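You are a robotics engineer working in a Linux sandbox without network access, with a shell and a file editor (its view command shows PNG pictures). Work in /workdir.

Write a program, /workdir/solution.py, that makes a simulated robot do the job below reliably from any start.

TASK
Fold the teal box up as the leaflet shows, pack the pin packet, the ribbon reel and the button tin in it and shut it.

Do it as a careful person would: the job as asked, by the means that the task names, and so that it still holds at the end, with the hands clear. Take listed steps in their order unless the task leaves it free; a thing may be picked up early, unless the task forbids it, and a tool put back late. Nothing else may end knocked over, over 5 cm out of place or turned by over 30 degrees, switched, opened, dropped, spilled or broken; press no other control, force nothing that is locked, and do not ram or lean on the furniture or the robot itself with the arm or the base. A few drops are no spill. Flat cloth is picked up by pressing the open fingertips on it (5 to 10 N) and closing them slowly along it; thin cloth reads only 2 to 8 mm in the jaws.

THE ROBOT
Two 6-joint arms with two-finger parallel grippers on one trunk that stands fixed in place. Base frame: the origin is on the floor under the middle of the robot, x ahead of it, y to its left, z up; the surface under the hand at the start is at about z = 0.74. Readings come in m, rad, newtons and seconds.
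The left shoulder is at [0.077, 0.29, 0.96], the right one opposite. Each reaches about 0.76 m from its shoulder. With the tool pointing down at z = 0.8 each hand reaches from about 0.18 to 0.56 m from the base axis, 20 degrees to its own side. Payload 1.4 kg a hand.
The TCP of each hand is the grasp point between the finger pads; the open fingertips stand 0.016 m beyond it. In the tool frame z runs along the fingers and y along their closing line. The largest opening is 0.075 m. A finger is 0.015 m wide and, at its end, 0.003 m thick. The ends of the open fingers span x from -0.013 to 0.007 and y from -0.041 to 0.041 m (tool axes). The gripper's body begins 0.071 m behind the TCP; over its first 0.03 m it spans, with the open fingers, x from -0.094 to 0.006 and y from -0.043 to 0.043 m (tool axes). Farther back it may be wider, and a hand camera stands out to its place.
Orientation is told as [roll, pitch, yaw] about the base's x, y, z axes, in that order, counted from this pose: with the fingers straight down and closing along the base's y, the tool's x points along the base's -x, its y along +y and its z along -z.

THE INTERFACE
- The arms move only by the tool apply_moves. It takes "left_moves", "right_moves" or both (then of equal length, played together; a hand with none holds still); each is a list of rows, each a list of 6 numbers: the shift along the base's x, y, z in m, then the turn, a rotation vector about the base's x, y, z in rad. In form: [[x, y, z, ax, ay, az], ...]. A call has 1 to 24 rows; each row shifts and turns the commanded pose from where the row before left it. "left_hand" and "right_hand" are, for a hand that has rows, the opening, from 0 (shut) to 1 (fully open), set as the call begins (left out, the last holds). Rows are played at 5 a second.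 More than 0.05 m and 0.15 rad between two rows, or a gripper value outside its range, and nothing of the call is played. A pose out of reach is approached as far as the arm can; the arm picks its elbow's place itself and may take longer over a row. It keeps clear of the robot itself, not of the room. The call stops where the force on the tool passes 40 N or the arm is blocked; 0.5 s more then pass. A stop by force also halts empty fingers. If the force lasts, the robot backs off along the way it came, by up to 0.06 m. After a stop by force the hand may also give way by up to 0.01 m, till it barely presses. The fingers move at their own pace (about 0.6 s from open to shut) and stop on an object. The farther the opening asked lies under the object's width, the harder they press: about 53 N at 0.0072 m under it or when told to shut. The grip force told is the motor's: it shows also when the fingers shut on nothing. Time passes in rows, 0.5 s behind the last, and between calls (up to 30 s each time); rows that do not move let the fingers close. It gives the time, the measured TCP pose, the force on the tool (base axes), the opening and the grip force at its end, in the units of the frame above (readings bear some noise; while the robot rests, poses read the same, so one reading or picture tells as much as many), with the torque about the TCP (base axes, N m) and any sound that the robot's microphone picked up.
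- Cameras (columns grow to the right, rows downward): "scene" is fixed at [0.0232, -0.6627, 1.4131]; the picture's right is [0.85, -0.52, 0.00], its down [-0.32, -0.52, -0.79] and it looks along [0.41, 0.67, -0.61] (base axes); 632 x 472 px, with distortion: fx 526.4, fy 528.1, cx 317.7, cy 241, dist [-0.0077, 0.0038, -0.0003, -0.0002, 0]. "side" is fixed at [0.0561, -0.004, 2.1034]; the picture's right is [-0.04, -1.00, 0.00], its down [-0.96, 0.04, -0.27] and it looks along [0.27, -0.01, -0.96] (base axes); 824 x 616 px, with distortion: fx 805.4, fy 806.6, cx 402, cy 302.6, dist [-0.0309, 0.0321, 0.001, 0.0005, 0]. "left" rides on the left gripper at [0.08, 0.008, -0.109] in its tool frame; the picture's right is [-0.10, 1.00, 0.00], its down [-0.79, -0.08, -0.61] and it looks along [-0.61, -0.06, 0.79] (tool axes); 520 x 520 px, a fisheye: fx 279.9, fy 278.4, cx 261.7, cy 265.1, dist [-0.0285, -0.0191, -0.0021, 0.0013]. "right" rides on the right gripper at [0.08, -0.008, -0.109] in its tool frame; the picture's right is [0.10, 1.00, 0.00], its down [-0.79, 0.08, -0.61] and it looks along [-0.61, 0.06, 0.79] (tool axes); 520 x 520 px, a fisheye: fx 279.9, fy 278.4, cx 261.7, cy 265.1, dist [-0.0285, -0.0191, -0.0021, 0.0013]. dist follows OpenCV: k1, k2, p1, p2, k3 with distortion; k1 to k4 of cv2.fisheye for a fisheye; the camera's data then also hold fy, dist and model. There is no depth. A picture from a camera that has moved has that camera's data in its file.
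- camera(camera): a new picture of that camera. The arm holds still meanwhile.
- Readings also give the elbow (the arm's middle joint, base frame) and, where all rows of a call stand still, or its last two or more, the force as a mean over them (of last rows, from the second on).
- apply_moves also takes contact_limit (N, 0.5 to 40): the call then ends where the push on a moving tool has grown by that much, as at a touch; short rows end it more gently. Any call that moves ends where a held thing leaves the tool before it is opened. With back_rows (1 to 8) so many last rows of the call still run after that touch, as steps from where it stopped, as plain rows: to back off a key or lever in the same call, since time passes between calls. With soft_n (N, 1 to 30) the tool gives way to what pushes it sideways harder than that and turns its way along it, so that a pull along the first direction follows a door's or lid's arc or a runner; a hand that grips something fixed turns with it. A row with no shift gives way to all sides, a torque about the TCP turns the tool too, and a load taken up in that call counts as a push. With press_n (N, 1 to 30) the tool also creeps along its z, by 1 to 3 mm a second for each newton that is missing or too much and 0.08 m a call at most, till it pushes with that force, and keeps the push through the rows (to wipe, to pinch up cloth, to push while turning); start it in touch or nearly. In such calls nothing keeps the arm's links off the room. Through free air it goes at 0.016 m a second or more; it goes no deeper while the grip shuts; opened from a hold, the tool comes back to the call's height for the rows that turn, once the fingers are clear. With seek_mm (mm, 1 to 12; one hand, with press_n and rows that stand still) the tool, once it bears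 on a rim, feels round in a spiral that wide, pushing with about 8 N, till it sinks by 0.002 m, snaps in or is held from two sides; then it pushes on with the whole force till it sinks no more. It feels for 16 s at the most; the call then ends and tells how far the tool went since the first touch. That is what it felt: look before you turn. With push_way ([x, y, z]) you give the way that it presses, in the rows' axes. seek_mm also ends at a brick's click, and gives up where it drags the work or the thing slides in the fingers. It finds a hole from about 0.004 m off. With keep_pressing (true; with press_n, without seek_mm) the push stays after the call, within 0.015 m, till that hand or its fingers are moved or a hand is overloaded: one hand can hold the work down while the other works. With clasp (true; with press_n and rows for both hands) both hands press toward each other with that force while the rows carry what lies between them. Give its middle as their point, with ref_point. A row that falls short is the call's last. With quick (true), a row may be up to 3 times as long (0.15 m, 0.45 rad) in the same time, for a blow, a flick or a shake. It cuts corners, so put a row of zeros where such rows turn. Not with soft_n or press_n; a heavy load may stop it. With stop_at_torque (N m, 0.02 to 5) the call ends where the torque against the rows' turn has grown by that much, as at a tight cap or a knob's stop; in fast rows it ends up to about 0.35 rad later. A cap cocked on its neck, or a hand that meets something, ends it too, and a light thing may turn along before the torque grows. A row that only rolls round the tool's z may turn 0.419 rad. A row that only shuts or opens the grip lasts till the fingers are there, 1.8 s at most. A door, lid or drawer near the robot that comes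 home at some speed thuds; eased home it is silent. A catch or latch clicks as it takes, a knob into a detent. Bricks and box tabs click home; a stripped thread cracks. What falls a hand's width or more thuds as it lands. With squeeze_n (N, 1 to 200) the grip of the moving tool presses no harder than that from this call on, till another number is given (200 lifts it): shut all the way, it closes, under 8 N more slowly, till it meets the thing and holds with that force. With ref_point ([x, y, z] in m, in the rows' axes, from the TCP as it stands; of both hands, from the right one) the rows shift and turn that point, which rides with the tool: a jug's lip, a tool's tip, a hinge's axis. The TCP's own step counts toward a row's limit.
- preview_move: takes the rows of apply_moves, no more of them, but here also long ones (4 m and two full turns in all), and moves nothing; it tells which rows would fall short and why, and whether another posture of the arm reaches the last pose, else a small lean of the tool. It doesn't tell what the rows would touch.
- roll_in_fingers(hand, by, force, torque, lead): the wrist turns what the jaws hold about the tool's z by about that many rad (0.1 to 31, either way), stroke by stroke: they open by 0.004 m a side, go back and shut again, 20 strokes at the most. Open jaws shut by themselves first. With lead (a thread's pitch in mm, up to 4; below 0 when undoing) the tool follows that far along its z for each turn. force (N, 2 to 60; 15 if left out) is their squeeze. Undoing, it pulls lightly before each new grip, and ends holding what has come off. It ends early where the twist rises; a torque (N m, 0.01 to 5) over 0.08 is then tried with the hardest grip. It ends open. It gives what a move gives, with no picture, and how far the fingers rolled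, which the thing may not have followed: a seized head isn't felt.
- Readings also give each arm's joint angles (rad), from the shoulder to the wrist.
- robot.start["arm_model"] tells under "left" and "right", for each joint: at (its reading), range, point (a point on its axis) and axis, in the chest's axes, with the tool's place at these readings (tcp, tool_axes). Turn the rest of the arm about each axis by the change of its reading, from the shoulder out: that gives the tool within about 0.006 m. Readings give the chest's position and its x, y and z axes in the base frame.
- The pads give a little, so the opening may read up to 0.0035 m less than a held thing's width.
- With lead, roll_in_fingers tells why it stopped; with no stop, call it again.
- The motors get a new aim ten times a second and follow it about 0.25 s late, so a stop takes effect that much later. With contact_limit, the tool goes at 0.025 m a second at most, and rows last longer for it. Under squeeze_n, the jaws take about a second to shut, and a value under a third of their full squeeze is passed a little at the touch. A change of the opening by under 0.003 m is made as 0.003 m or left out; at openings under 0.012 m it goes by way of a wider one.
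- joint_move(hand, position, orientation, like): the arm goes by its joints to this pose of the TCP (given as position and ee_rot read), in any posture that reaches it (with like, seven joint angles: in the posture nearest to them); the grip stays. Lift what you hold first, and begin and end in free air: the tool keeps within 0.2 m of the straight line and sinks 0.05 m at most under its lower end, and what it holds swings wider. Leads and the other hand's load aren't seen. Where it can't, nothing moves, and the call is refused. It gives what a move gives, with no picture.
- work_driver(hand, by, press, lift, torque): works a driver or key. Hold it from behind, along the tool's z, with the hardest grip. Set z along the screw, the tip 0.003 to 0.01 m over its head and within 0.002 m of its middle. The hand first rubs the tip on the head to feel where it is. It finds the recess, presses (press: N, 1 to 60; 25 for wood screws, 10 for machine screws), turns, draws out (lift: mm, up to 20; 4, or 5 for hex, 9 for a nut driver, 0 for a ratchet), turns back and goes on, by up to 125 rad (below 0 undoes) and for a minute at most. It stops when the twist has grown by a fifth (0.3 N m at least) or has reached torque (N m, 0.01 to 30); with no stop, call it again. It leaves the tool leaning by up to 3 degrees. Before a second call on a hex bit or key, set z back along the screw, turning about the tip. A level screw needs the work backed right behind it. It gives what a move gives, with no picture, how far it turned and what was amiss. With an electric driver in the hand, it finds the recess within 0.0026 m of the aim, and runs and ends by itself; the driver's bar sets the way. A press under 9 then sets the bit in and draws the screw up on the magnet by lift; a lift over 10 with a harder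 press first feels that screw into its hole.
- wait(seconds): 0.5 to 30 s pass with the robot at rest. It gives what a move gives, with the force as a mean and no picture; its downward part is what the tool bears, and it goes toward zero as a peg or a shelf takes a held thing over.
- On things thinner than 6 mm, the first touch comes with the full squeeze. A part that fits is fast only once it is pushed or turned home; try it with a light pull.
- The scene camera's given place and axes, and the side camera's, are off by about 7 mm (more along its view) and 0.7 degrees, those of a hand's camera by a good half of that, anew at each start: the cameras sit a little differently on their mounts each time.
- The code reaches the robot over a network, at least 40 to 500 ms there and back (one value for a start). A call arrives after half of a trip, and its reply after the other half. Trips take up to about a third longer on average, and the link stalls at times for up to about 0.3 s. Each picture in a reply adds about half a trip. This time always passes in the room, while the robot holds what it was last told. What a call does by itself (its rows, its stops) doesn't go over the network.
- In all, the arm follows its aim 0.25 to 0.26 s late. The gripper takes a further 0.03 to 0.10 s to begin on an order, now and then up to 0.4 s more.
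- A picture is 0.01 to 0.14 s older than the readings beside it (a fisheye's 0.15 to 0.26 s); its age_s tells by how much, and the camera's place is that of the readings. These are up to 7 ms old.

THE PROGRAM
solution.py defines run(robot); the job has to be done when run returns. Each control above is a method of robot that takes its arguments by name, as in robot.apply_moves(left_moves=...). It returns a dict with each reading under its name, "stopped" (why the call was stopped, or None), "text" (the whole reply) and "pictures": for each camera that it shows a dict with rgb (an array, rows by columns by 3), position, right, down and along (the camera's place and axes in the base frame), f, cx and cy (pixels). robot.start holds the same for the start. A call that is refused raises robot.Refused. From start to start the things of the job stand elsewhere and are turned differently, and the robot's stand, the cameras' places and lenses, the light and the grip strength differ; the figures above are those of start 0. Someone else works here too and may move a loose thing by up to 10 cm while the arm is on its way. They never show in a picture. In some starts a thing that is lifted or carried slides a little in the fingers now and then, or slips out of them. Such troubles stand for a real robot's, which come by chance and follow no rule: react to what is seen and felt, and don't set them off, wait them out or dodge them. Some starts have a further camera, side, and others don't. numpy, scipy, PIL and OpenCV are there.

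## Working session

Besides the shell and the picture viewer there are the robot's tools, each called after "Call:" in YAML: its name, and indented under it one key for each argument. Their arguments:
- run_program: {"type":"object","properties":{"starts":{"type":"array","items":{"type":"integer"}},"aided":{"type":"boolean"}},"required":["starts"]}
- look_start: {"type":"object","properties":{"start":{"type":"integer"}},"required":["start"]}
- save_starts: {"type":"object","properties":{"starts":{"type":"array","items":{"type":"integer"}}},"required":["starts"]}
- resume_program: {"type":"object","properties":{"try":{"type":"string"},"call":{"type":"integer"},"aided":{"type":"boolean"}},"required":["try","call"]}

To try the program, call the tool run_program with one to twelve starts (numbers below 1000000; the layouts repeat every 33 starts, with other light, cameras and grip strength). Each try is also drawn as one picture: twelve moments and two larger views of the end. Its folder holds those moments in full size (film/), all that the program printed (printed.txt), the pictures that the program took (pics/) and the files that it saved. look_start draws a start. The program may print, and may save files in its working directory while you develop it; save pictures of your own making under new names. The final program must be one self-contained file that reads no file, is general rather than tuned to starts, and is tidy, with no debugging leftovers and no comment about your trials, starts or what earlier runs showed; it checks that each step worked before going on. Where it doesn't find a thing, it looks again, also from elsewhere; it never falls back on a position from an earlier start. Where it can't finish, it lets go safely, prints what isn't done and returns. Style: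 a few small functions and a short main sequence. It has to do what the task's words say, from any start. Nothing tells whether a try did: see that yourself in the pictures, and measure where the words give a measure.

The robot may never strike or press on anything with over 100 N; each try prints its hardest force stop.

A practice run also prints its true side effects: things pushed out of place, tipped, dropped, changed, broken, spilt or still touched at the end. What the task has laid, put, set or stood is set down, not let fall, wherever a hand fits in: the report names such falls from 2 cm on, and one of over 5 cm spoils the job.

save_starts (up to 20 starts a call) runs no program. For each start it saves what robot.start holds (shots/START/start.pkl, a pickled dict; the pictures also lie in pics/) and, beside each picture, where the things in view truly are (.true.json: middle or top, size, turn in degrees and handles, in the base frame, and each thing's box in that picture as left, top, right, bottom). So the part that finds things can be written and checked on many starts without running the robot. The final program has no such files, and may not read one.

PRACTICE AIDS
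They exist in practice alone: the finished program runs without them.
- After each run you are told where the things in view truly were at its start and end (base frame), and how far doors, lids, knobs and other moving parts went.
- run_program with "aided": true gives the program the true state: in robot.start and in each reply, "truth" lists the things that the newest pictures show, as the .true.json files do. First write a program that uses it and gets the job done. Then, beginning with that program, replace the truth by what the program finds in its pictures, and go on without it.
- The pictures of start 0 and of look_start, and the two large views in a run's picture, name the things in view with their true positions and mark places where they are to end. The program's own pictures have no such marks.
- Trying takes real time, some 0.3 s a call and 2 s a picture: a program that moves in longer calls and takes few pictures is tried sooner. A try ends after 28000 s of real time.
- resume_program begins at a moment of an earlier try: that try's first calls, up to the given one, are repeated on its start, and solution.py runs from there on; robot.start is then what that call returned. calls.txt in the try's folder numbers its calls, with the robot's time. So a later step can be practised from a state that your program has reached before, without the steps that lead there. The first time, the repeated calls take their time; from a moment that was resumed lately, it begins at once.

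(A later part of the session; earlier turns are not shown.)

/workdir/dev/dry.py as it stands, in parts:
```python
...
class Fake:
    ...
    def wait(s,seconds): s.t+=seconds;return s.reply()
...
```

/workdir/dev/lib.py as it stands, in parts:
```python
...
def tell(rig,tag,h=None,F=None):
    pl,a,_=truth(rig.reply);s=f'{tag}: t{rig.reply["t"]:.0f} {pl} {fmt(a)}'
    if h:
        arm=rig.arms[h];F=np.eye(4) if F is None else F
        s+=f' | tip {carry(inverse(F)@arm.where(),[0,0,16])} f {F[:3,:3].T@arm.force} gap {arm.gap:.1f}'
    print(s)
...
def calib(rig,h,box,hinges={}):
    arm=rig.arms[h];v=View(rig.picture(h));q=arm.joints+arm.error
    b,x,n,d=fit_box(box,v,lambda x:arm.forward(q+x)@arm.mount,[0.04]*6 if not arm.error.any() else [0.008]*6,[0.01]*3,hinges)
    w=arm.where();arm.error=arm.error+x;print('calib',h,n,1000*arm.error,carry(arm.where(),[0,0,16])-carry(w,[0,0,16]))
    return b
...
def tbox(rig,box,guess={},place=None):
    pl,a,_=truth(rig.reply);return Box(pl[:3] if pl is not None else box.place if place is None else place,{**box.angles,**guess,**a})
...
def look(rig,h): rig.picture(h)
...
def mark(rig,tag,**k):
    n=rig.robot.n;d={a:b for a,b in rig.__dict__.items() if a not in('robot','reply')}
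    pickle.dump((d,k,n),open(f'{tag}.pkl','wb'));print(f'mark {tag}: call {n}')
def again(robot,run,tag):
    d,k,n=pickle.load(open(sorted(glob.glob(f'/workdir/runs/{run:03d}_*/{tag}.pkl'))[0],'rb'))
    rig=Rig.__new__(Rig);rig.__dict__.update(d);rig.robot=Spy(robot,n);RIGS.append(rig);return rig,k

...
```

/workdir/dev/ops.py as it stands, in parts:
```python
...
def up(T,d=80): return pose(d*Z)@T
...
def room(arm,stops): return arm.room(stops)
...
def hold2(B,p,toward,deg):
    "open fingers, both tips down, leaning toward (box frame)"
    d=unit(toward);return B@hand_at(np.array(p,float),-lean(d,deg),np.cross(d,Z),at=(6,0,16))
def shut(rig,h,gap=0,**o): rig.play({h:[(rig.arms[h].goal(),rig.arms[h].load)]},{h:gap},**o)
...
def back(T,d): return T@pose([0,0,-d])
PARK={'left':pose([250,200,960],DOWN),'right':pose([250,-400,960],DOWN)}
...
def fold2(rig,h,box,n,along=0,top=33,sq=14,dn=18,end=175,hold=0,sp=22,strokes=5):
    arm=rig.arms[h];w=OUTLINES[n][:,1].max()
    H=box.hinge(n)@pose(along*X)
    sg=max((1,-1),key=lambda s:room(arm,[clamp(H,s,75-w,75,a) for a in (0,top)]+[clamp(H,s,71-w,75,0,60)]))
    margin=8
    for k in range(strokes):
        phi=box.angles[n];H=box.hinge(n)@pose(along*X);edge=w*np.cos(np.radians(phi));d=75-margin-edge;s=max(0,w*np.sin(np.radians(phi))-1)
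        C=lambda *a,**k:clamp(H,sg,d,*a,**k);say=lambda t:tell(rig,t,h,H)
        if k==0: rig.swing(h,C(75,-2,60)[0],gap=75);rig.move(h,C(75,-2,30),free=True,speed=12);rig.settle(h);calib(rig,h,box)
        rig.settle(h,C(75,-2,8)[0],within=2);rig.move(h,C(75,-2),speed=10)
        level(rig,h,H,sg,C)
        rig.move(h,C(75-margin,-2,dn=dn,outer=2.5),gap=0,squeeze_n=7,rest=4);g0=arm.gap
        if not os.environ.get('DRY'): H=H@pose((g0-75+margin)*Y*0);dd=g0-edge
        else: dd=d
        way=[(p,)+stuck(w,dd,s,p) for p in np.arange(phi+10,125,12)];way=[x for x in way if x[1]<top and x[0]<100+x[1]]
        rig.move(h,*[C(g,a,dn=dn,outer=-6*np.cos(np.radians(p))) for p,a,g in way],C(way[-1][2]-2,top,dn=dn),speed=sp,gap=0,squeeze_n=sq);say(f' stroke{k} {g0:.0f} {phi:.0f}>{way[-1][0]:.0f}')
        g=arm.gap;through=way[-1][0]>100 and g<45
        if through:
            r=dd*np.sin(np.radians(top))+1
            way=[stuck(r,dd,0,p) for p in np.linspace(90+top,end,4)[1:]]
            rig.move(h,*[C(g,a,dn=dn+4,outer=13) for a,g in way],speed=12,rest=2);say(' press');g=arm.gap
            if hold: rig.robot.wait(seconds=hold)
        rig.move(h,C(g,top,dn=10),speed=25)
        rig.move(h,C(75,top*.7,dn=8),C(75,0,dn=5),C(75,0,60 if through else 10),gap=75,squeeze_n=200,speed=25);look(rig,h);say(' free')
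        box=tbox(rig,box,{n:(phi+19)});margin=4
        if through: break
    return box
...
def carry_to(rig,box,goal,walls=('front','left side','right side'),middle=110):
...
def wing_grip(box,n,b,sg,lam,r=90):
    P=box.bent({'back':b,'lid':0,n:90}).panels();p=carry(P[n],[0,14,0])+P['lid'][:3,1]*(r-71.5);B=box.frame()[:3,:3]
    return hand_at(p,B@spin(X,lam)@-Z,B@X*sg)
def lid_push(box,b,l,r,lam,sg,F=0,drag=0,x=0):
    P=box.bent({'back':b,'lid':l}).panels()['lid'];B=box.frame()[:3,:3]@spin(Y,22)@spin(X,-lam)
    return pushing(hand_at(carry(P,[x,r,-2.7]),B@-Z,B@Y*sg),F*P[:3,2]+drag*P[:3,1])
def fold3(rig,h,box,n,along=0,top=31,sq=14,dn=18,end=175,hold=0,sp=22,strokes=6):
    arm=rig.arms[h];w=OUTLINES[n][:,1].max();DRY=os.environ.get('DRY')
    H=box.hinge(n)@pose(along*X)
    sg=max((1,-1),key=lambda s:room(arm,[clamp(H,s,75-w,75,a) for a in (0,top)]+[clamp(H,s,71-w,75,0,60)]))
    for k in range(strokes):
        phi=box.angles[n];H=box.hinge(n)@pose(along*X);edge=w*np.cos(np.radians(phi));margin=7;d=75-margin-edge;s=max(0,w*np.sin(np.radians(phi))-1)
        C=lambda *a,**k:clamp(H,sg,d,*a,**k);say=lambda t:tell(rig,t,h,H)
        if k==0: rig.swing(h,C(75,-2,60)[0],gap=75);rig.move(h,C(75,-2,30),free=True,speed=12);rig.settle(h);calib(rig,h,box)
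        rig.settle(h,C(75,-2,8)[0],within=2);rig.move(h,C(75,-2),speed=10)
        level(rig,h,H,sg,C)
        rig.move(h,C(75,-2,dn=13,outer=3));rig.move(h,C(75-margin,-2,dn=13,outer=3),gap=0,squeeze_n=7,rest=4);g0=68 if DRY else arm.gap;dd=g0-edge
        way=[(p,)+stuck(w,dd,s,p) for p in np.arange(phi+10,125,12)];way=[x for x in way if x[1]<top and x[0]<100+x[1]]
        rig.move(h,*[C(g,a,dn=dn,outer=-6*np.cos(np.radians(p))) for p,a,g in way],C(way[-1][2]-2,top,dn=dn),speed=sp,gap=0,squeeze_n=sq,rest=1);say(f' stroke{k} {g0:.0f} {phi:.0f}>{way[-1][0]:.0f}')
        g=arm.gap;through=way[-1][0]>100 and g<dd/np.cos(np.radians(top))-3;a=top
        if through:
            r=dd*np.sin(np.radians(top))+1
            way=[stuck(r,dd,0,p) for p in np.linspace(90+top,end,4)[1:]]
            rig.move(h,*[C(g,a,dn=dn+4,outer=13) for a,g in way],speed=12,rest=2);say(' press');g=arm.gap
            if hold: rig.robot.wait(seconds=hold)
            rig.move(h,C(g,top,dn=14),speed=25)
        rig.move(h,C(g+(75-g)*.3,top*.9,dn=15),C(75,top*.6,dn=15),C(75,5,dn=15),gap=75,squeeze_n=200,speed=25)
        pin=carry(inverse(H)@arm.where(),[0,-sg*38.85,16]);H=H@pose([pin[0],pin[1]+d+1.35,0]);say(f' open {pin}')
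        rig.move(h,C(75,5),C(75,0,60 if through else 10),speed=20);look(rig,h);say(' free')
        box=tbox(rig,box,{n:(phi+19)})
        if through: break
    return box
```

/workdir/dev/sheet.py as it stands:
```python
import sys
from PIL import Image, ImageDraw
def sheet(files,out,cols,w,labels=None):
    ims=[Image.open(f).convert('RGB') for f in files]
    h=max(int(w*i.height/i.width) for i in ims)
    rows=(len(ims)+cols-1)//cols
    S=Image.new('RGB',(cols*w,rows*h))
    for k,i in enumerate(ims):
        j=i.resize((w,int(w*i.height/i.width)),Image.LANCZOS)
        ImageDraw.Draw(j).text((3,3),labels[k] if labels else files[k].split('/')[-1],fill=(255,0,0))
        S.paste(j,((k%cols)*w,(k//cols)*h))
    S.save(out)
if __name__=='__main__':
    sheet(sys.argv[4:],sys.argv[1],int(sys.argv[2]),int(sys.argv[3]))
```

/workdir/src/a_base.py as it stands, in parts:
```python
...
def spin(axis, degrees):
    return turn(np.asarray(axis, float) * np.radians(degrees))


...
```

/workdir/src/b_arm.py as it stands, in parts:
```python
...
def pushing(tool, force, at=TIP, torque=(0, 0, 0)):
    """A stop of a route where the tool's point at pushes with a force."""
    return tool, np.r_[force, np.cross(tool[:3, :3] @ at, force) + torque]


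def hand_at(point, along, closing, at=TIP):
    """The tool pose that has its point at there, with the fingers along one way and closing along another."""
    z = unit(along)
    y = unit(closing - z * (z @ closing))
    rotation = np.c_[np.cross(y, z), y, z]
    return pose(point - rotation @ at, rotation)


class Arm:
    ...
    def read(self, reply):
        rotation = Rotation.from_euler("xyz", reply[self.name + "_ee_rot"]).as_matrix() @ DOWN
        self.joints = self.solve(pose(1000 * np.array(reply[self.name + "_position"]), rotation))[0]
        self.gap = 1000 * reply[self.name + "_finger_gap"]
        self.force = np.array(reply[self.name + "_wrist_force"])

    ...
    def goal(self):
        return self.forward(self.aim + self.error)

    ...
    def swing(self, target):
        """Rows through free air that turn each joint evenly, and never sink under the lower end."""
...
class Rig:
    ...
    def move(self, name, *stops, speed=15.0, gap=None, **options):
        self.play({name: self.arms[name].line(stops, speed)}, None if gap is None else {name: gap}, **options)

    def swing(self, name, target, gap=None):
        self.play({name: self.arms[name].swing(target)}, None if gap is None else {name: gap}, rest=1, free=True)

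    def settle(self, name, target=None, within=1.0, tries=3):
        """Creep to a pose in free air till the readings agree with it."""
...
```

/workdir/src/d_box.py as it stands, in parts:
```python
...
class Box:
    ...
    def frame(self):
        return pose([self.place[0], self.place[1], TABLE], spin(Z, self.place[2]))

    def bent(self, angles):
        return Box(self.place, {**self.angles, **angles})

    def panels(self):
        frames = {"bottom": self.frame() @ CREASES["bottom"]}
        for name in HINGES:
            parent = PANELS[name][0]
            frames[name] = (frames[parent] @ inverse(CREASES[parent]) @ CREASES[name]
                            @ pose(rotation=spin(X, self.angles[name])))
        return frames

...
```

Call:
resume_program:
  try: "048_start26"
  call: 211
  aided: true

```text
start 26: the program ran to its end; ended at 816 s after 146 calls; force stops 0; side effects: none; picture: runs/049_start26/film.png
truly, at the start (base frame, m): teal box middle [0.429, -0.182, 0.741], turned -87.0 degrees; pin packet middle [0.438, 0.128, 0.756], turned -87.0 degrees; teal box inside top [0.431, -0.182, 0.743], turned -87.0 degrees; ribbon reel middle [0.363, 0.122, 0.756], turned 90.0 degrees; button tin middle [0.287, 0.131, 0.756], turned -98.0 degrees; teal box left front ear middle [0.323, -0.085, 0.741], turned to -0.0 degrees (shut 90.0, open 0.0); goods tray middle [0.363, 0.127, 0.745], turned -90.0 degrees; teal box wall top middle [0.306, -0.189, 0.741], turned to -0.0 degrees (shut 90.0, open 0.0); teal box front wall middle [0.331, -0.188, 0.741], turned to -0.0 degrees (shut 90.0, open 0.0); teal box inner wall middle [0.282, -0.191, 0.741], turned to 0.0 degrees (shut 90.0, open 0.0); teal box left side middle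 [0.423, -0.079, 0.741], turned to 0.0 degrees (shut 90.0, open 0.0); teal box right front ear middle [0.335, -0.291, 0.741], turned to -0.0 degrees (shut 90.0, open 0.0); teal box right side middle [0.435, -0.285, 0.741], turned to 0.0 degrees (shut 90.0, open 0.0); teal box left back ear middle [0.521, -0.074, 0.741], turned to 0.0 degrees (shut 90.0, open 0.0); teal box back wall middle [0.527, -0.177, 0.741], turned to -0.0 degrees (shut 90.0, open 0.0); teal box right back ear middle [0.533, -0.28, 0.741], turned to 0.0 degrees (shut 90.0, open 0.0)
truly, at the end (base frame, m): teal box middle [0.38, -0.065, 0.741], turned -177.0 degrees; pin packet middle [0.438, 0.128, 0.756], turned -87.0 degrees; ribbon reel middle [0.363, 0.122, 0.756], turned 90.0 degrees; button tin middle [0.287, 0.131, 0.756], turned -98.0 degrees; teal box lid flap middle [0.381, -0.11, 0.903], turned to 102.5 degrees (shut 90.0, open 0.0); teal box lid middle [0.383, -0.147, 0.844], turned to 56.0 degrees (shut 90.0, open 0.0); teal box right lid wing middle [0.309, -0.134, 0.841], turned to 103.0 degrees (shut 90.0, open 0.0); teal box left lid wing middle [0.46, -0.127, 0.841], turned to 88.1 degrees (shut 90.0, open 0.0); teal box wall top middle [0.376, 0.008, 0.785], turned to 78.4 degrees (shut 90.0, open 0.0); teal box inner wall middle [0.376, 0.004, 0.765], turned to 100.4 degrees (shut 90.0, open 0.0); teal box right side middle [0.298, -0.069, 0.763], turned to 89.5 degrees (shut 90.0, open 0.0); teal box right back ear middle [0.326, -0.143, 0.763], turned to 86.4 degrees (shut 90.0, open 0.0); teal box front wall middle [0.376, 0.011, 0.763], turned to 89.5 degrees (shut 90.0, open 0.0); teal box left side middle [0.461, -0.062, 0.763], turned to 89.5 degrees (shut 90.0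, open 0.0); teal box back wall middle [0.383, -0.155, 0.759], turned to 51.8 degrees (shut 90.0, open 0.0); teal box left back ear middle [0.44, -0.138, 0.763], turned to 86.4 degrees (shut 90.0, open 0.0)
truly, parts that move: teal box left front ear turns from 90 (shut) to 0 (open) degrees: -0 at the start, -0 to 89.6 on the way, 89.5 at the end; teal box wall top turns from 90 (shut) to 0 (open) degrees: -0 at the start, -0 to 79.6 on the way, 78.4 at the end; teal box front wall turns from 90 (shut) to 0 (open) degrees: -0 at the start, -0 to 90.6 on the way, 89.5 at the end; teal box inner wall turns from 90 (shut) to 0 (open) degrees: 0 at the start, 0 to 100.9 on the way, 100.4 at the end; teal box left side turns from 90 (shut) to 0 (open) degrees: 0 at the start, 0 to 89.5 on the way, 89.5 at the end; teal box right front ear turns from 90 (shut) to 0 (open) degrees: -0 at the start, -0 to 89.5 on the way, 89.5 at the end; teal box right side turns from 90 (shut) to 0 (open) degrees: 0 at the start, 0 to 89.5 on the way, 89.5 at the end; teal box left back ear turns from 90 (shut) to 0 (open) degrees: 0 at the start, 0 to 90 on the way, 86.4 at the end
79 LW89 RS89 RB80 RW103 | tip [-74.7 183.8  84.9] f [-1.9  0.4 -3.2] gap 2.9
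b60: t731 [ 402. -149.  180.  746.    3.] F89 Rim78 In100 B47 Lid6 Fl103 LS88 LB85 LW89 RS88 RB85 RW103 | tip [-78.1 134.6 129. ] f [-1.8  1.2 -3.1] gap 2.7
b91: t733 [ 402. -140. -175.  743.    1.] F89 Rim78 In100 B78 Lid2 Fl104 LS88 LB88 LW85 RS88 RB88 RW103 | tip [-90.   64.1 139.4] f [-0.4  3.6 -0.8] gap 2.9
raised: t744 [ 396. -143. -179.  741.    0.] F89 Rim79 In100 B36 Lid4 Fl103 LS88 LB83 LW88 RS88 RB83 RW103 | tip [-76.5 139.9 175.2] f [ 1.3  0.8 -0.4] gap 34.8
mark raised: call 328
rim: t757 [ 384. -127. -176.  741.    0.] F90 Rim78 In100 B34 Lid4 Fl103 LS88 LB83 LW88 RS88 RB83 | tip [  1.1 -54.7  47.1] f [ 0.5 -3.1 16.3] gap 75.0
mark rim: call 330
(90, 0, 130, 50, 1.6, -1): t770 [ 384. -127. -176.  741.    0.] F91 Rim78 In100 B84 Lid13 Fl103 LS89 LB89 LW88 RS89 RB89 RW103 | tip [  1.5  76.  178.5] f [-1.2  2.1 -0.5] gap 0.0
(91, 28, 127, 44): t773 [ 384. -127. -176.  742.    0.] F91 Rim78 In100 B91 Lid33 Fl103 LS89 LW88 RS89 RB90 RW103 | tip [  3.   17.2 156.1] f [-1.3  2.2  0.4] gap 0.0
mark half: call 338
(91, 40, 125, 40): t781 [ 378.  -87. -176.  741.    0.] Rim78 In100 B91 Lid32 Fl103 LS89 LB90 LW88 RS89 RB90 RW103 | tip [  5.1  -4.4 133. ] f [0.4 0.4 1.8] gap 0.0
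(90, 52, 123, 36): t783 [ 378.  -86. -176.  741.    0.] Rim78 In100 B91 Lid45 Fl103 LS89 LB90 LW88 RS89 RB90 RW103 | tip [  4.3 -17.6 116.7] f [-0.1  0.3  2.4] gap 0.0
(90, 64, 121, 32): t785 [ 378.  -87. -176.  741.    0.] F89 Rim78 In100 B91 Lid61 Fl103 LS89 LW88 RS89 RB90 RW103 | tip [  4.  -28.7  93. ] f [ 0.2 -0.6  2.7] gap 0.0
(90, 76, 120, 28): t787 [ 378.  -87. -176.  741.    0.] F89 Rim78 In100 B91 Lid77 Fl103 LS89 LW88 RS89 RB90 RW103 | tip [  3.2 -35.2  69.8] f [-1.1 -0.8  0.9] gap 0.0
(90, 84, 120, 25, 3, 0): t789 [ 377.  -86. -177.  741.    0.] F89 Rim78 In100 B91 Lid88 Fl103 LS89 LW88 RS89 RB90 RW103 | tip [  3.7 -37.7  54.1] f [-0.7  0.9  2.9] gap 0.0
(90, 90, 120, 25, 6, 0): t791 [ 377.  -86. -177.  741.    0.] F90 Rim78 In100 B91 Lid92 Fl104 LS89 LW88 RS89 RB90 RW103 | tip [  3.8 -37.   46.6] f [ 2.8  4.  13.3] gap 0.0
(90, 90, 120, 25, 14, 0): t793 [ 377.  -86. -177.  741.    0.] F90 Rim78 In100 B91 Lid92 Fl104 LS89 LW88 RS89 RB90 RW103 | tip [  4.9 -36.1  45.2] f [ 1.8  4.8 23.6] gap 0.0
off: t802 [ 378.  -85. -177.  741.    0.] F90 Rim78 In100 B88 Lid88 Fl102 LS90 LW88 RS90 RB89 RW103
end: t804 [ 380.  -65. -177.  741.    0.] F90 Rim78 In100 Lid56 Fl102 LS90 LB86 LW88 RS90 RB86 RW103
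```

View /workdir/runs/049_start26/film.png

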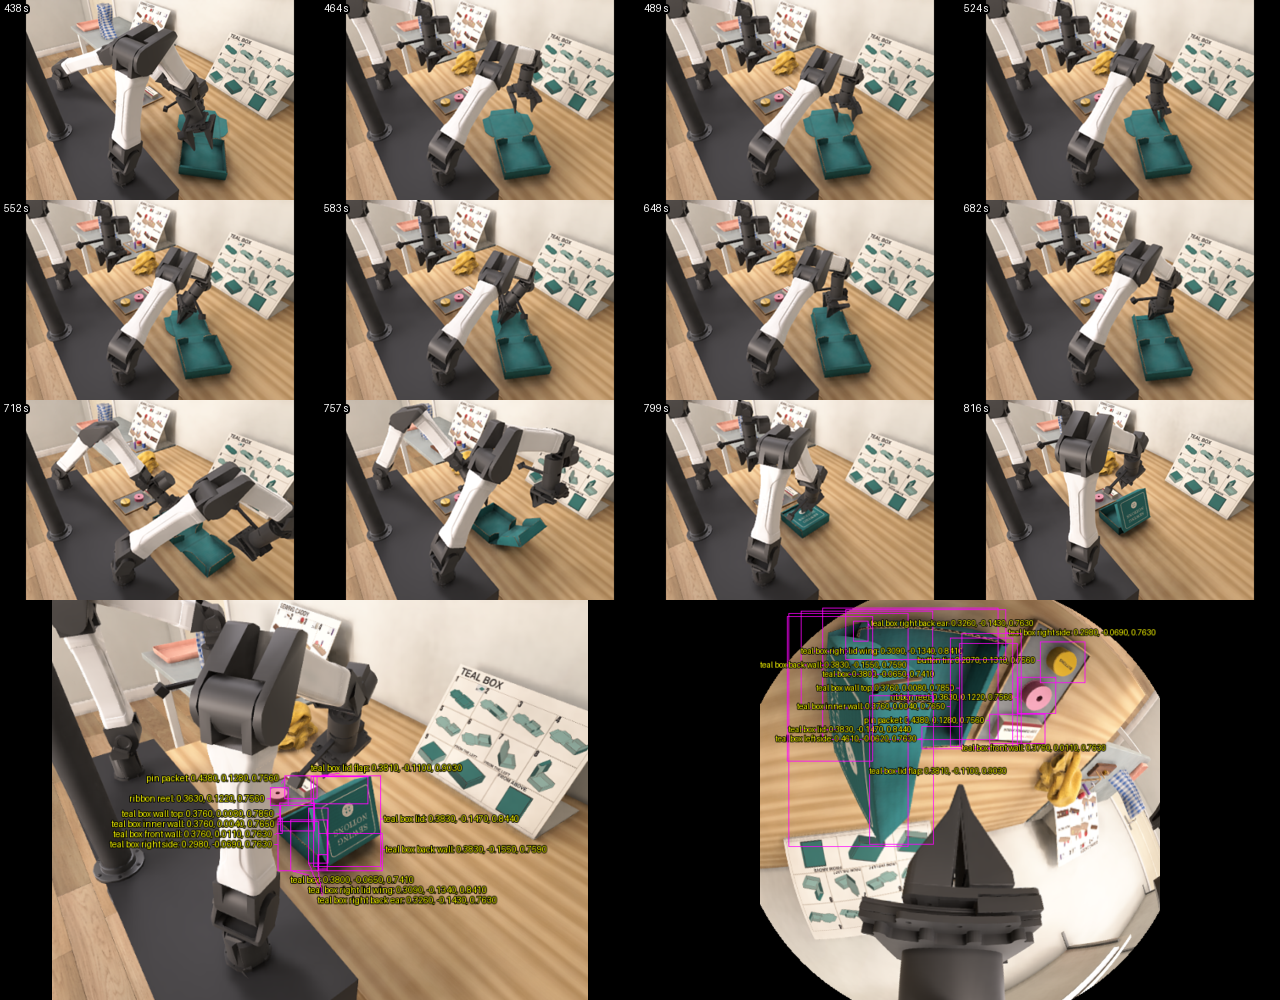

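```bash
cd /workdir; grep -av '^   level\|^ open\|^ free' runs/049_start26/printed.txt | sed 's/ 74[0-9]\. *[0-9]*\.\]/]/; s/[LR][BS][0-9]* //g; s/Rim7[0-9] In100//' | cut -c1-170 | head -24; grep -a '^\[' runs/049_start26/printed.txt | cut -c1-200
```

```text
calib right 99 [  7.7 -35.6  55.1 -59.2 -19.4  15.3] [-0.6  3.1  0.5]
 stroke0 66 1>59: t552 [ 360. -342.  -28. ]  LW15 RW103 | tip [  6.7 -24.1   5.6] f [-0.5 -2.3 15.4] gap 8.9
 stroke1 71 15>85: t566 [ 359. -342.  -28. ] Rim78 In101 LW74 RW103 | tip [ 4.2 -9.5 16.2] f [-0.6  1.1 19.1] gap 49.1
 stroke2 62 37>119: t583 [ 359. -343.  -29. ] Rim78 In101 LW154 RW103 | tip [  4.4 -29.6   8.2] f [ 0.5 -0.4 17.8] gap 18.1
 press: t586 [ 359. -343.  -29. ] Rim78 In101 LW172 RW103 | tip [  2.  -28.6   5.2] f [ 1.7  0.3 20.6] gap 3.9
mark lw: call 250
calib right 124 [ -4.6 -36.4  66.4 -52.2 -18.5  18.1] [-2.5 -7.2 -0.9]
 stroke0 65 1>59: t626 [ 360. -341.  -29. ] Rim78 In101 LW103 RW103 | tip [ -0.9 -15.8   9.9] f [ 1.7 -0.8  9.1] gap 39.9
 stroke1 66 1>59: t640 [ 362. -339.  -29. ] Rim78 In101 Fl24 LW103 RW103 | tip [ -5.7 -14.2  12.3] f [-0.7  2.  12.6] gap 42.6
 stroke2 65 24>82: t656 [ 361. -343.  -29. ] Rim78 In101 Fl78 LW103 RW103 | tip [ -7.1 -16.   12.3] f [-0.3  1.8 14.2] gap 39.9
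 stroke3 58 39>121: t673 [ 357. -350.  -30. ] Rim78 In101 Fl142 LW103 RW103 | tip [ -7.4 -30.    7.5] f [-0.8  3.4 11.7] gap 20.4
 press: t676 [ 357. -351.  -30. ] Rim78 In101 Fl172 LW103 RW103 | tip [ -4.9 -32.4   1.7] f [-1.6 -1.7 23.6] gap 13.3
mark wings: call 301
carry left side 25 -1 21
carried: t706 [ 400. -152.  179. ] F90 Rim78 In101 LW103 RF90 RW103
mark C: call 308
held: t715 [ 400. -152.  179. ] F89 Rim78 In101 Fl103 LW103 RF90 | tip [ 0.4 -4.6  9.2] f [ 0.8  1.6 12.8] gap 74.8
mark held: call 311
calib right 104 [-24.1 -74.3  99.5 -87.7 -17.9  -2.5] [  2.1 -10.3   5.8]
b30: t729 [ 401. -150.  179. ] F89  B20 Lid4 Fl103 LW89 RW103 | tip [-74.7 183.8  84.9] f [-1.9  0.4 -3.2] gap 2.9
b60: t731 [ 402. -149.  180. ] F89  B47 Lid6 Fl103 LW89 RW103 | tip [-78.1 134.6 129. ] f [-1.8  1.2 -3.1] gap 2.7
b91: t733 [ 402. -140. -175. ] F89  B78 Lid2 Fl104 LW85 RW103 | tip [-90.   64.1 139.4] f [-0.4  3.6 -0.8] gap 2.9
raised: t744 [ 396. -143. -179. ] F89  B36 Lid4 Fl103 LW88 RW103 | tip [-76.5 139.9 175.2] f [ 1.3  0.8 -0.4] gap 34.8
mark raised: call 328
```

```bash
cd /workdir; python3 - <<'E'
s=open('dev/ops.py').read()
a=s.index('def fold3')
t=s[a:].replace("strokes=6)","strokes=6,least=0)").replace("speed=sp,gap=0,squeeze_n=sq,rest=1)","speed=sp,gap=least,squeeze_n=sq,rest=1)")
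t=t.replace("""        if through:
            r=dd""","""        if through and least: rig.robot.wait(seconds=hold)
        elif through:
            r=dd""")
s=s[:a]+t+'''
def corner(box,b,l,r,roll,g,sg,A=0,Bz=0,back=0,off=0):
    "rear finger's tip on the lid at r; roll: front finger lower than the lid's plane"
    P=box.bent({'back':b,'lid':l}).panels()['lid'];y=spin(X,roll)@Y
    T=P@hand_at(np.array([0,r,-1.35-off]),spin(X,roll)@Z,y*sg,at=np.array([0,-sg*(g/2+(0 if roll>0 else 2.7)),16]))
    at=np.array([0,-sg*g/2,16]);n=P[:3,2]
    return pushing(T,(A-Bz)*n-back*P[:3,1],at,torque=-P[:3,0]*Bz*g*np.cos(np.radians(roll)))
'''
open('dev/ops.py','w').write(s)
E
cat > solution.py <<'E'
import sys;sys.path.insert(0,'/workdir/dev')
from ops import *
def run(robot):
    rig,k=again(robot,49,'lw')
    box=k['box'];h='right';arm=rig.arms[h];L=rig.arms['left']
    box=fold3(rig,h,box,'flap',hold=8,least=24);mark(rig,'wings',box=box)
    box=carry_to(rig,box,(400,-175,-182));mark(rig,'C',box=box);B=box.frame()
    rig.swing(h,up(wing_grip(box,'left wing',0,-1,-25),100))
    T=hold2(B,[0,-15,3],spin(Z,30)@-Y,45);rig.swing('left',up(T,90),gap=75);rig.move('left',T,pushing(T,-11*Z,(6,0,16)),speed=12)
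    tell(rig,'held','left',B);box=tbox(rig,box);mark(rig,'held',box=box)
    n='left wing';W=lambda b,sg:wing_grip(box,n,b,sg,-25+b*57/90,r=100)
    sg=max((1,-1),key=lambda s:room(arm,[W(b,s) for b in range(0,95,15)]))
    rig.swing(h,up(W(0,sg),50),gap=40);rig.settle(h);calib(rig,h,box);rig.move(h,W(0,sg),speed=12);shut(rig,h,squeeze_n=12,rest=4)
    def P(b,f):
        Q=box.bent({'back':b}).panels()['lid'];return pushing(W(b,sg),f*Q[:3,2]-f*Q[:3,1])
    for a,b in((0,30),(30,60),(60,91)): rig.move(h,*[P(x,2.6) for x in np.linspace(a,b,4)[1:]],speed=15);tell(rig,f'b{b}',h,B)
    rig.robot.wait(seconds=5)
    rig.move(h,*[P(x,0) for x in np.linspace(90,52,4)],speed=20);shut(rig,h,35,squeeze_n=200);rig.move(h,back(arm.goal(),50));look(rig,h);tell(rig,'raised',h,B)
    rig.move('left',up(L.goal(),70));box=tbox(rig,box,{'back':50});mark(rig,'raised',box=box);B=box.frame()
    T=hold2(B,[0,-71,46],-Y,44);rig.move('left',up(T,30),T,pushing(T,-9*Z,(6,0,16)),speed=10);tell(rig,'rim','left',B);box=tbox(rig,box);mark(rig,'rim',box=box)
    def S(b,l,r,lam,F=2,drag=-1.3): return lid_push(box,b,l,r,lam,sg,F,drag)
    b0=box.angles['back']
    way=[[(b0,0,132,58,0,0),(70,0,131,55,1.2,-.8),(90,0,130,50,1.6,-1)],[(91,12,125,47),(91,28,115,44)],[(91,45,100,35,2.5),(91,60,88,20,3)]]
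    sg=max((1,-1),key=lambda s:room(arm,[lid_push(box,*w[:4],s) for st in way for w in st]))
    rig.swing(h,up(S(b0-15,0,150,45,0,0)[0],80),gap=0);rig.move(h,S(b0-12,0,140,58,0,0))
    for i,st in enumerate(way):
        rig.move(h,*[S(*w) for w in st],speed=10);look(rig,'side');tell(rig,f'{st[-1]}',h,B)
        if i==1: rig.move('left',L.goal(),up(back(L.goal(),40),20));rig.swing('left',PARK['left'])
    box=tbox(rig,box);mark(rig,'half',box=box,sg=sg)
E
python3 dev/dry.py 2>&1 | grep -av '^ *File\|\^\^\|level\|open\|free' | tail -12
```

```text
 stroke2 68 39>109: t45 room 0.47 arms 240 table 47
carry left side 25 -1 21
carried: t74 room 0.08 arms 231 table 89
held: t83 room 0.23 arms 189 table 17
b30: t90 room 0.30 arms 142 table 44
b60: t93 room 0.39 arms 86 table 158
b91: t95 room 0.09 arms 53 table 186
raised: t105 room 0.10 arms 53 table 188
rim: t111 room 0.70 arms 94 table 31
(90, 0, 130, 50, 1.6, -1): t123 room 0.04 arms 127 table 108
(91, 28, 115, 44): t126 room 0.53 arms 74 table 164
(91, 60, 88, 20, 3): t136 room 0.30 arms 87 table 63
```

Call:
resume_program:
  try: "049_start26"
  call: 250
  aided: true

```text
start 26: the program ran to its end; ended at 813 s after 110 calls; force stops 0; side effects: notions flap is still touched; picture: runs/050_start26/film.png
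truly, at the start (base frame, m): teal box middle [0.429, -0.182, 0.741], turned -87.0 degrees; pin packet middle [0.438, 0.128, 0.756], turned -87.0 degrees; teal box inside top [0.431, -0.182, 0.743], turned -87.0 degrees; ribbon reel middle [0.363, 0.122, 0.756], turned 90.0 degrees; button tin middle [0.287, 0.131, 0.756], turned -98.0 degrees; teal box left front ear middle [0.323, -0.085, 0.741], turned to -0.0 degrees (shut 90.0, open 0.0); goods tray middle [0.363, 0.127, 0.745], turned -90.0 degrees; teal box wall top middle [0.306, -0.189, 0.741], turned to -0.0 degrees (shut 90.0, open 0.0); teal box front wall middle [0.331, -0.188, 0.741], turned to -0.0 degrees (shut 90.0, open 0.0); teal box inner wall middle [0.282, -0.191, 0.741], turned to 0.0 degrees (shut 90.0, open 0.0); teal box left side middle [0.423, -0.079, 0.741], turned to 0.0 degrees (shut 90.0, open 0.0); teal box right front ear middle [0.335, -0.291, 0.741], turned to -0.0 degrees (shut 90.0, open 0.0); teal box right side middle [0.435, -0.285, 0.741], turned to 0.0 degrees (shut 90.0, open 0.0); teal box left back ear middle [0.521, -0.074, 0.741], turned to 0.0 degrees (shut 90.0, open 0.0); teal box back wall middle [0.527, -0.177, 0.741], turned to -0.0 degrees (shut 90.0, open 0.0); teal box right back ear middle [0.533, -0.28, 0.741], turned to 0.0 degrees (shut 90.0, open 0.0)
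truly, at the end (base frame, m): teal box middle [0.393, -0.02, 0.745], turned -180.0 degrees; pin packet middle [0.438, 0.128, 0.756], turned -87.0 degrees; teal box inside top [0.393, -0.022, 0.747], turned -180.0 degrees; ribbon reel middle [0.363, 0.123, 0.756], turned 90.0 degrees; button tin middle [0.287, 0.131, 0.756], turned -97.0 degrees; teal box lid middle [0.399, -0.124, 0.854], turned to 27.5 degrees (shut 90.0, open 0.0); teal box left lid wing middle [0.476, -0.107, 0.854], turned to 88.4 degrees (shut 90.0, open 0.0); teal box right lid wing middle [0.326, -0.109, 0.861], turned to 103.0 degrees (shut 90.0, open 0.0); teal box lid flap middle [0.403, -0.13, 0.942], turned to -1.4 degrees (shut 90.0, open 0.0); teal box back wall middle [0.394, -0.108, 0.764], turned to 58.7 degrees (shut 90.0, open 0.0); teal box left back ear middle [0.452, -0.094, 0.765], turned to 86.4 degrees (shut 90.0, open 0.0); teal box right back ear middle [0.337, -0.095, 0.77], turned to 86.4 degrees (shut 90.0, open 0.0); teal box left side middle [0.476, -0.019, 0.763], turned to 88.4 degrees (shut 90.0, open 0.0); teal box right side middle [0.312, -0.021, 0.771], turned to 88.4 degrees (shut 90.0, open 0.0); teal box wall top middle [0.394, 0.054, 0.789], turned to 77.4 degrees (shut 90.0, open 0.0); teal box inner wall middle [0.393, 0.05, 0.769], turned to 101.5 degrees (shut 90.0, open 0.0)
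truly, parts that move: teal box left front ear turns from 90 (shut) to 0 (open) degrees: -0 at the start, -0 to -0 on the way, -0 at the end; teal box wall top turns from 90 (shut) to 0 (open) degrees: -0 at the start, -0 to 78.5 on the way, 77.4 at the end; teal box front wall turns from 90 (shut) to 0 (open) degrees: -0 at the start, -0 to 89.7 on the way, 89.5 at the end; teal box inner wall turns from 90 (shut) to 0 (open) degrees: 0 at the start, 0 to 102 on the way, 101.5 at the end; teal box left side turns from 90 (shut) to 0 (open) degrees: 0 at the start, 0 to 89.2 on the way, 88.4 at the end; teal box right front ear turns from 90 (shut) to 0 (open) degrees: -0 at the start, -0 to 89.6 on the way, 89.5 at the end; teal box right side turns from 90 (shut) to 0 (open) degrees: 0 at the start, 0 to 89.2 on the way, 88.4 at the end; teal box left back ear turns from 90 (shut) to 0 (open) degrees: 0 at the start, 0 to 88.5 on the way, 86.4 at the end
30.  -29.  741.    0.] In101 LS89 LB79 LW103 RS89 RB80 RW103 | tip [-0.3  5.1  4.9] f [-0.3 -1.3 15.7] gap 74.6
 free: t690 [ 370. -330.  -29.  741.    0.] In101 LS89 LB79 LW103 RS89 RB80 RW103 | tip [ 3.5 15.3 13.3] f [-0.6 -0.9  0.2] gap 74.7
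   level dz -0.2 roll 1.0 f 21
 stroke5 66 0>58: t701 [ 371. -328.  -29.  742.    0.] In101 LS89 LB79 LW103 RS89 RB80 RW103 | tip [-11.6 -22.5  11. ] f [-2.2  0.5 14.8] gap 36.3
 open [ -3.6 -29.3   1. ]: t703 [ 372. -327.  -29.  742.    0.] In101 LS89 LB79 LW103 RS89 RB80 RW103 | tip [-0.2  5.1  4.9] f [-0.7 -1.3 15.7] gap 74.8
 free: t704 [ 372. -327.  -29.  741.    0.] In101 LS89 LB79 LW103 RS89 RB80 RW103 | tip [ 3.6 12.4 13.2] f [-1.7 -2.3  1.1] gap 75.0
mark wings: call 317
carry left side 0 -1 21
carried: t723 [ 407. -161.  179.  742.    0.] F90 Rim78 In101 LS89 LB79 LW103 RS89 RF90 RB80
carry front 0 -1 21
carried: t740 [ 403. -171.  178.  742.    0.] F90 Rim77 In102 LS89 LB79 RS89 RF90 RB80
mark C: call 330
held: t751 [ 403. -171.  178.  742.    0.] F90 Rim77 In102 LS89 LB79 LW103 RS89 RF90 RB80 | tip [ 1.  -5.9  9.5] f [ 0.8  1.6 11.8] gap 74.9
mark held: call 333
calib right 119 [ -23.3  -85.2  138.1 -117.7  -24.2   -5.4] [ 0.8 -9.4  2.9]
b30: t766 [ 405. -167.  179.  744.    2.] F89 Rim77 In102 B22 Lid9 LS89 LB79 LW89 RS89 RB80 | tip [-76.5 185.5  86.7] f [-4.2  2.9 -2. ] gap 2.7
b60: t768 [ 405. -166.  180.  743.    2.] F89 Rim77 In102 B49 Lid15 Fl-4 LS88 LB85 LW89 RS88 RB85 | tip [-77.8 129.6 131.7] f [-0.9  2.4 -1.3] gap 2.7
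b91: t770 [ 406. -163. -179.  741.    0.] F90 Rim77 In102 B79 Lid11 Fl-11 LS88 LB88 LW88 RS88 RB88 | tip [-84.9  63.8 142.2] f [1.7 3.5 2.1] gap 2.7
raised: t781 [ 405. -164.  180.  742.    0.] F89 Rim77 In101 B37 Lid8 LS88 LB83 LW88 RS88 RB83 | tip [-77.  141.5 174.7] f [-0.7  0.8 -0.9] gap 34.7
mark raised: call 349
rim: t787 [ 395. -150. -178.  741.    0.] F90 Rim77 In101 Lid7 LS88 LB83 LW88 RS88 RB83 RW103 | tip [  4.  -69.2  45.7] f [ 2.1 -2.2 12.1] gap 74.9
mark rim: call 350
(90, 0, 130, 50, 1.6, -1): t800 [ 395. -150. -178.  742.    0.] F90 Rim77 In102 B77 Lid17 LS88 LW88 RS88 RB88 RW103 | tip [  4.4  75.3 175.1] f [-1.6  2.2 -0.4] gap 0.0
(91, 28, 115, 44): t803 [ 395. -150. -178.  742.    0.] F90 Rim77 In102 B91 Lid29 LS88 LW88 RS88 RB90 RW103 | tip [  9.6  21.4 143.7] f [-0.7  1.9  1.7] gap 0.0
(91, 60, 88, 20, 3): t812 [ 393.  -20. -180.  745.    2.] Rim77 In102 B59 Lid28 LS88 LB86 LW88 RS88 RB86 RW103 | tip [-5.2 -6.2 95.1] f [3.6 1.8 6.4] gap 0.0
mark half: call 360
```

```bash
cd /workdir; grep -a 'stroke\|level\|calib' runs/050_start26/printed.txt | sed 's/ 74[0-9]\. *[0-9]*\.\]/]/; s/[LR][BSW][0-9]* //g; s/Rim7[0-9] In10.//' | cut -c1-150 | head -20; ls runs/050_start26/pics | head -20; python3 dev/sheet.py view/a.png 3 420 $(ls runs/050_start26/pics/*right.png | head -3)
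```

```text
calib right 124 [ -3.3 -34.4  67.1 -53.2 -19.9  17.8] [-3.1 -6.6 -2.1]
   level dz 1.0 roll 0.4 f 22
 stroke0 66 1>59: t624 [ 360. -341.  -29. ] In101 | tip [ -5.6 -17.5  10.8] f [ 0.5  0.4 14.2] gap 40.0
   level dz 0.2 roll 0.0 f 22
 stroke1 66 0>58: t639 [ 362. -339.  -29. ] In101 | tip [ -5.2 -17.9  10.5] f [ 1.3  0.  13.9] gap 39.4
   level dz 0.3 roll 0.6 f 22
 stroke2 64 0>58: t656 [ 365. -335.  -29. ] In101 | tip [ -5.1 -18.8  10.2] f [-0.7  0.4 10.3] gap 34.0
   level dz -0.0 roll 0.1 f 22
 stroke3 67 0>58: t672 [ 367. -333.  -29. ] In101 | tip [ -9.1 -22.2  11.1] f [ 0.4 -3.3 15.3] gap 37.8
   level dz -0.2 roll -0.4 f 21
 stroke4 66 0>58: t687 [ 369. -330.  -29. ] In101 | tip [ -4.  -17.6  11.4] f [ 0.5  0.3 14.2] gap 40.9
   level dz -0.2 roll 1.0 f 21
 stroke5 66 0>58: t701 [ 371. -328.  -29. ] In101 | tip [-11.6 -22.5  11. ] f [-2.2  0.5 14.8] gap 36.3
calib right 119 [ -23.3  -85.2  138.1 -117.7  -24.2   -5.4] [ 0.8 -9.4  2.9]
303_right.json
303_right.png
309_right.json
309_right.png
319_right.json
319_right.png
330_right.json
330_right.png
341_right.json
341_right.png
353_right.json
353_right.png
363_right.json
363_right.png
373_right.json
373_right.png
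395_right.json
395_right.png
406_right.json
406_right.png
```

```bash
cd /workdir; python3 - <<'E'
s=open('dev/ops.py').read()
s=s.replace("gap=0,squeeze_n=7,rest=4);g0=68 if DRY else arm.gap;dd=g0-edge","gap=0,squeeze_n=7,rest=3);g0=68 if DRY else arm.gap;dd=g0-edge\n        if phi<15: rig.move(h,C(g0,-2,dn=dn+1,outer=2.5));shut(rig,h,squeeze_n=sq,rest=2);say(f' tight {g0:.1f}')")
s=s[:s.index('def corner')]+'''def corner(box,b,l,roll,g,sg,psi=0,r=100,F=2.5,axial=0,off=0):
    "rear finger's tip on the lid at r; roll: front finger lower than the lid's plane"
    P=box.bent({'back':b,'lid':l}).panels()['lid'];R=spin(X,roll)@spin(Y,-psi);at=np.array([0,-sg*g/2,16])
    T=P@hand_at(np.array([0,r,-1.35-off]),R@Z,R@Y*sg,at=at)
    return pushing(T,F*P[:3,2]-axial*P[:3,1],at)
'''
open('dev/ops.py','w').write(s)
s=open('solution.py').read()
s=s[:s.index("    def S(b,l")]+'''    b0,l0=box.angles['back'],box.angles['lid']
    K=lambda b,l,roll,g=75,**k:corner(box,b,l,roll,g,sg,**k)
    way=lambda:[K(b0,l0,85,psi=20,F=0,off=12),K(65,5,68,psi=22,F=1.5),K(90,5,42,psi=22,F=2),K(91,25,25,psi=18)]
    rooms={}
    for sg in (1,-1): rooms[sg]=room(arm,way())
    sg=max(rooms,key=rooms.get);st=way()
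    rig.swing(h,back(st[0][0],70),gap=75);rig.move(h,st[0],speed=12);tell(rig,'astride',h,B)
    for T in st[1:]: rig.move(h,T,speed=10);look(rig,'side');tell(rig,'push',h,B)
    mark(rig,'half',box=box,sg=sg)
    rig.move(h,K(91,25,25,58,psi=18,F=3),gap=0,squeeze_n=4,rest=4);g=58 if os.environ.get('DRY') else arm.gap;look(rig,'side');tell(rig,'touch',h,B)
    rig.move(h,K(91,25,25,g-10,psi=18,F=4.5),gap=g-13,squeeze_n=16,rest=3);g=48 if os.environ.get('DRY') else arm.gap;look(rig,'side');tell(rig,'pinched',h,B)
    rig.move(h,K(90,25,25,g,psi=18,F=4,axial=6))
    rig.move('left',L.goal(),up(back(L.goal(),40),20));rig.swing('left',PARK['left']);look(rig,'side');tell(rig,'alone',h,B)
    for l in (45,65,74,81):
        rig.move(h,K(89,l,25,g,psi=18*(80-l)/55,F=4.5,axial=4*(80-l)/55),speed=10);look(rig,'side');tell(rig,f'l{l}',h,B)
    rig.move(h,K(89,81,15,75,F=4),K(89,83,5,75,F=5),gap=75,squeeze_n=200);look(rig,'side');tell(rig,'opened',h,B)
    rig.move(h,K(90,90,-3,75,F=8),K(90,90,-3,75,F=14),speed=8,rest=3);look(rig,'side');tell(rig,'home',h,B)
    rig.move(h,K(90,90,-3,75,F=0),up(K(90,90,-3,75,F=0)[0],110));look(rig,h);tell(rig,'end');rig.robot.wait(seconds=15);look(rig,'side');tell(rig,'later')
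'''
open('solution.py','w').write(s)
E
python3 dev/dry.py 2>&1 | grep -av '^ *File\|\^\^\|level\|open \|free' | tail -17
```

```text
raised: t108 room 0.10 arms 53 table 188
rim: t114 room 0.70 arms 94 table 31
astride: t120 room 0.27 arms 127 table 142
push: t123 room 0.43 arms 153 table 148
push: t125 room 0.48 arms 93 table 178
push: t127 room 0.49 arms 54 table 181
touch: t129 room 0.51 arms 60 table 176
pinched: t131 room 0.51 arms 64 table 173
alone: t139 room 0.30 arms 66 table 63
l45: t141 room 0.52 arms 283 table 173
l65: t143 room 0.57 arms 247 table 157
l74: t145 room 0.54 arms 228 table 133
l81: t146 room 0.42 arms 209 table 111
opened: t148 room 0.49 arms 216 table 117
home: t151 room 0.67 arms 243 table 113
end: t154 room 0.32 arms 212 table 113
later: t154 room 9.00 arms 999 table 999
```

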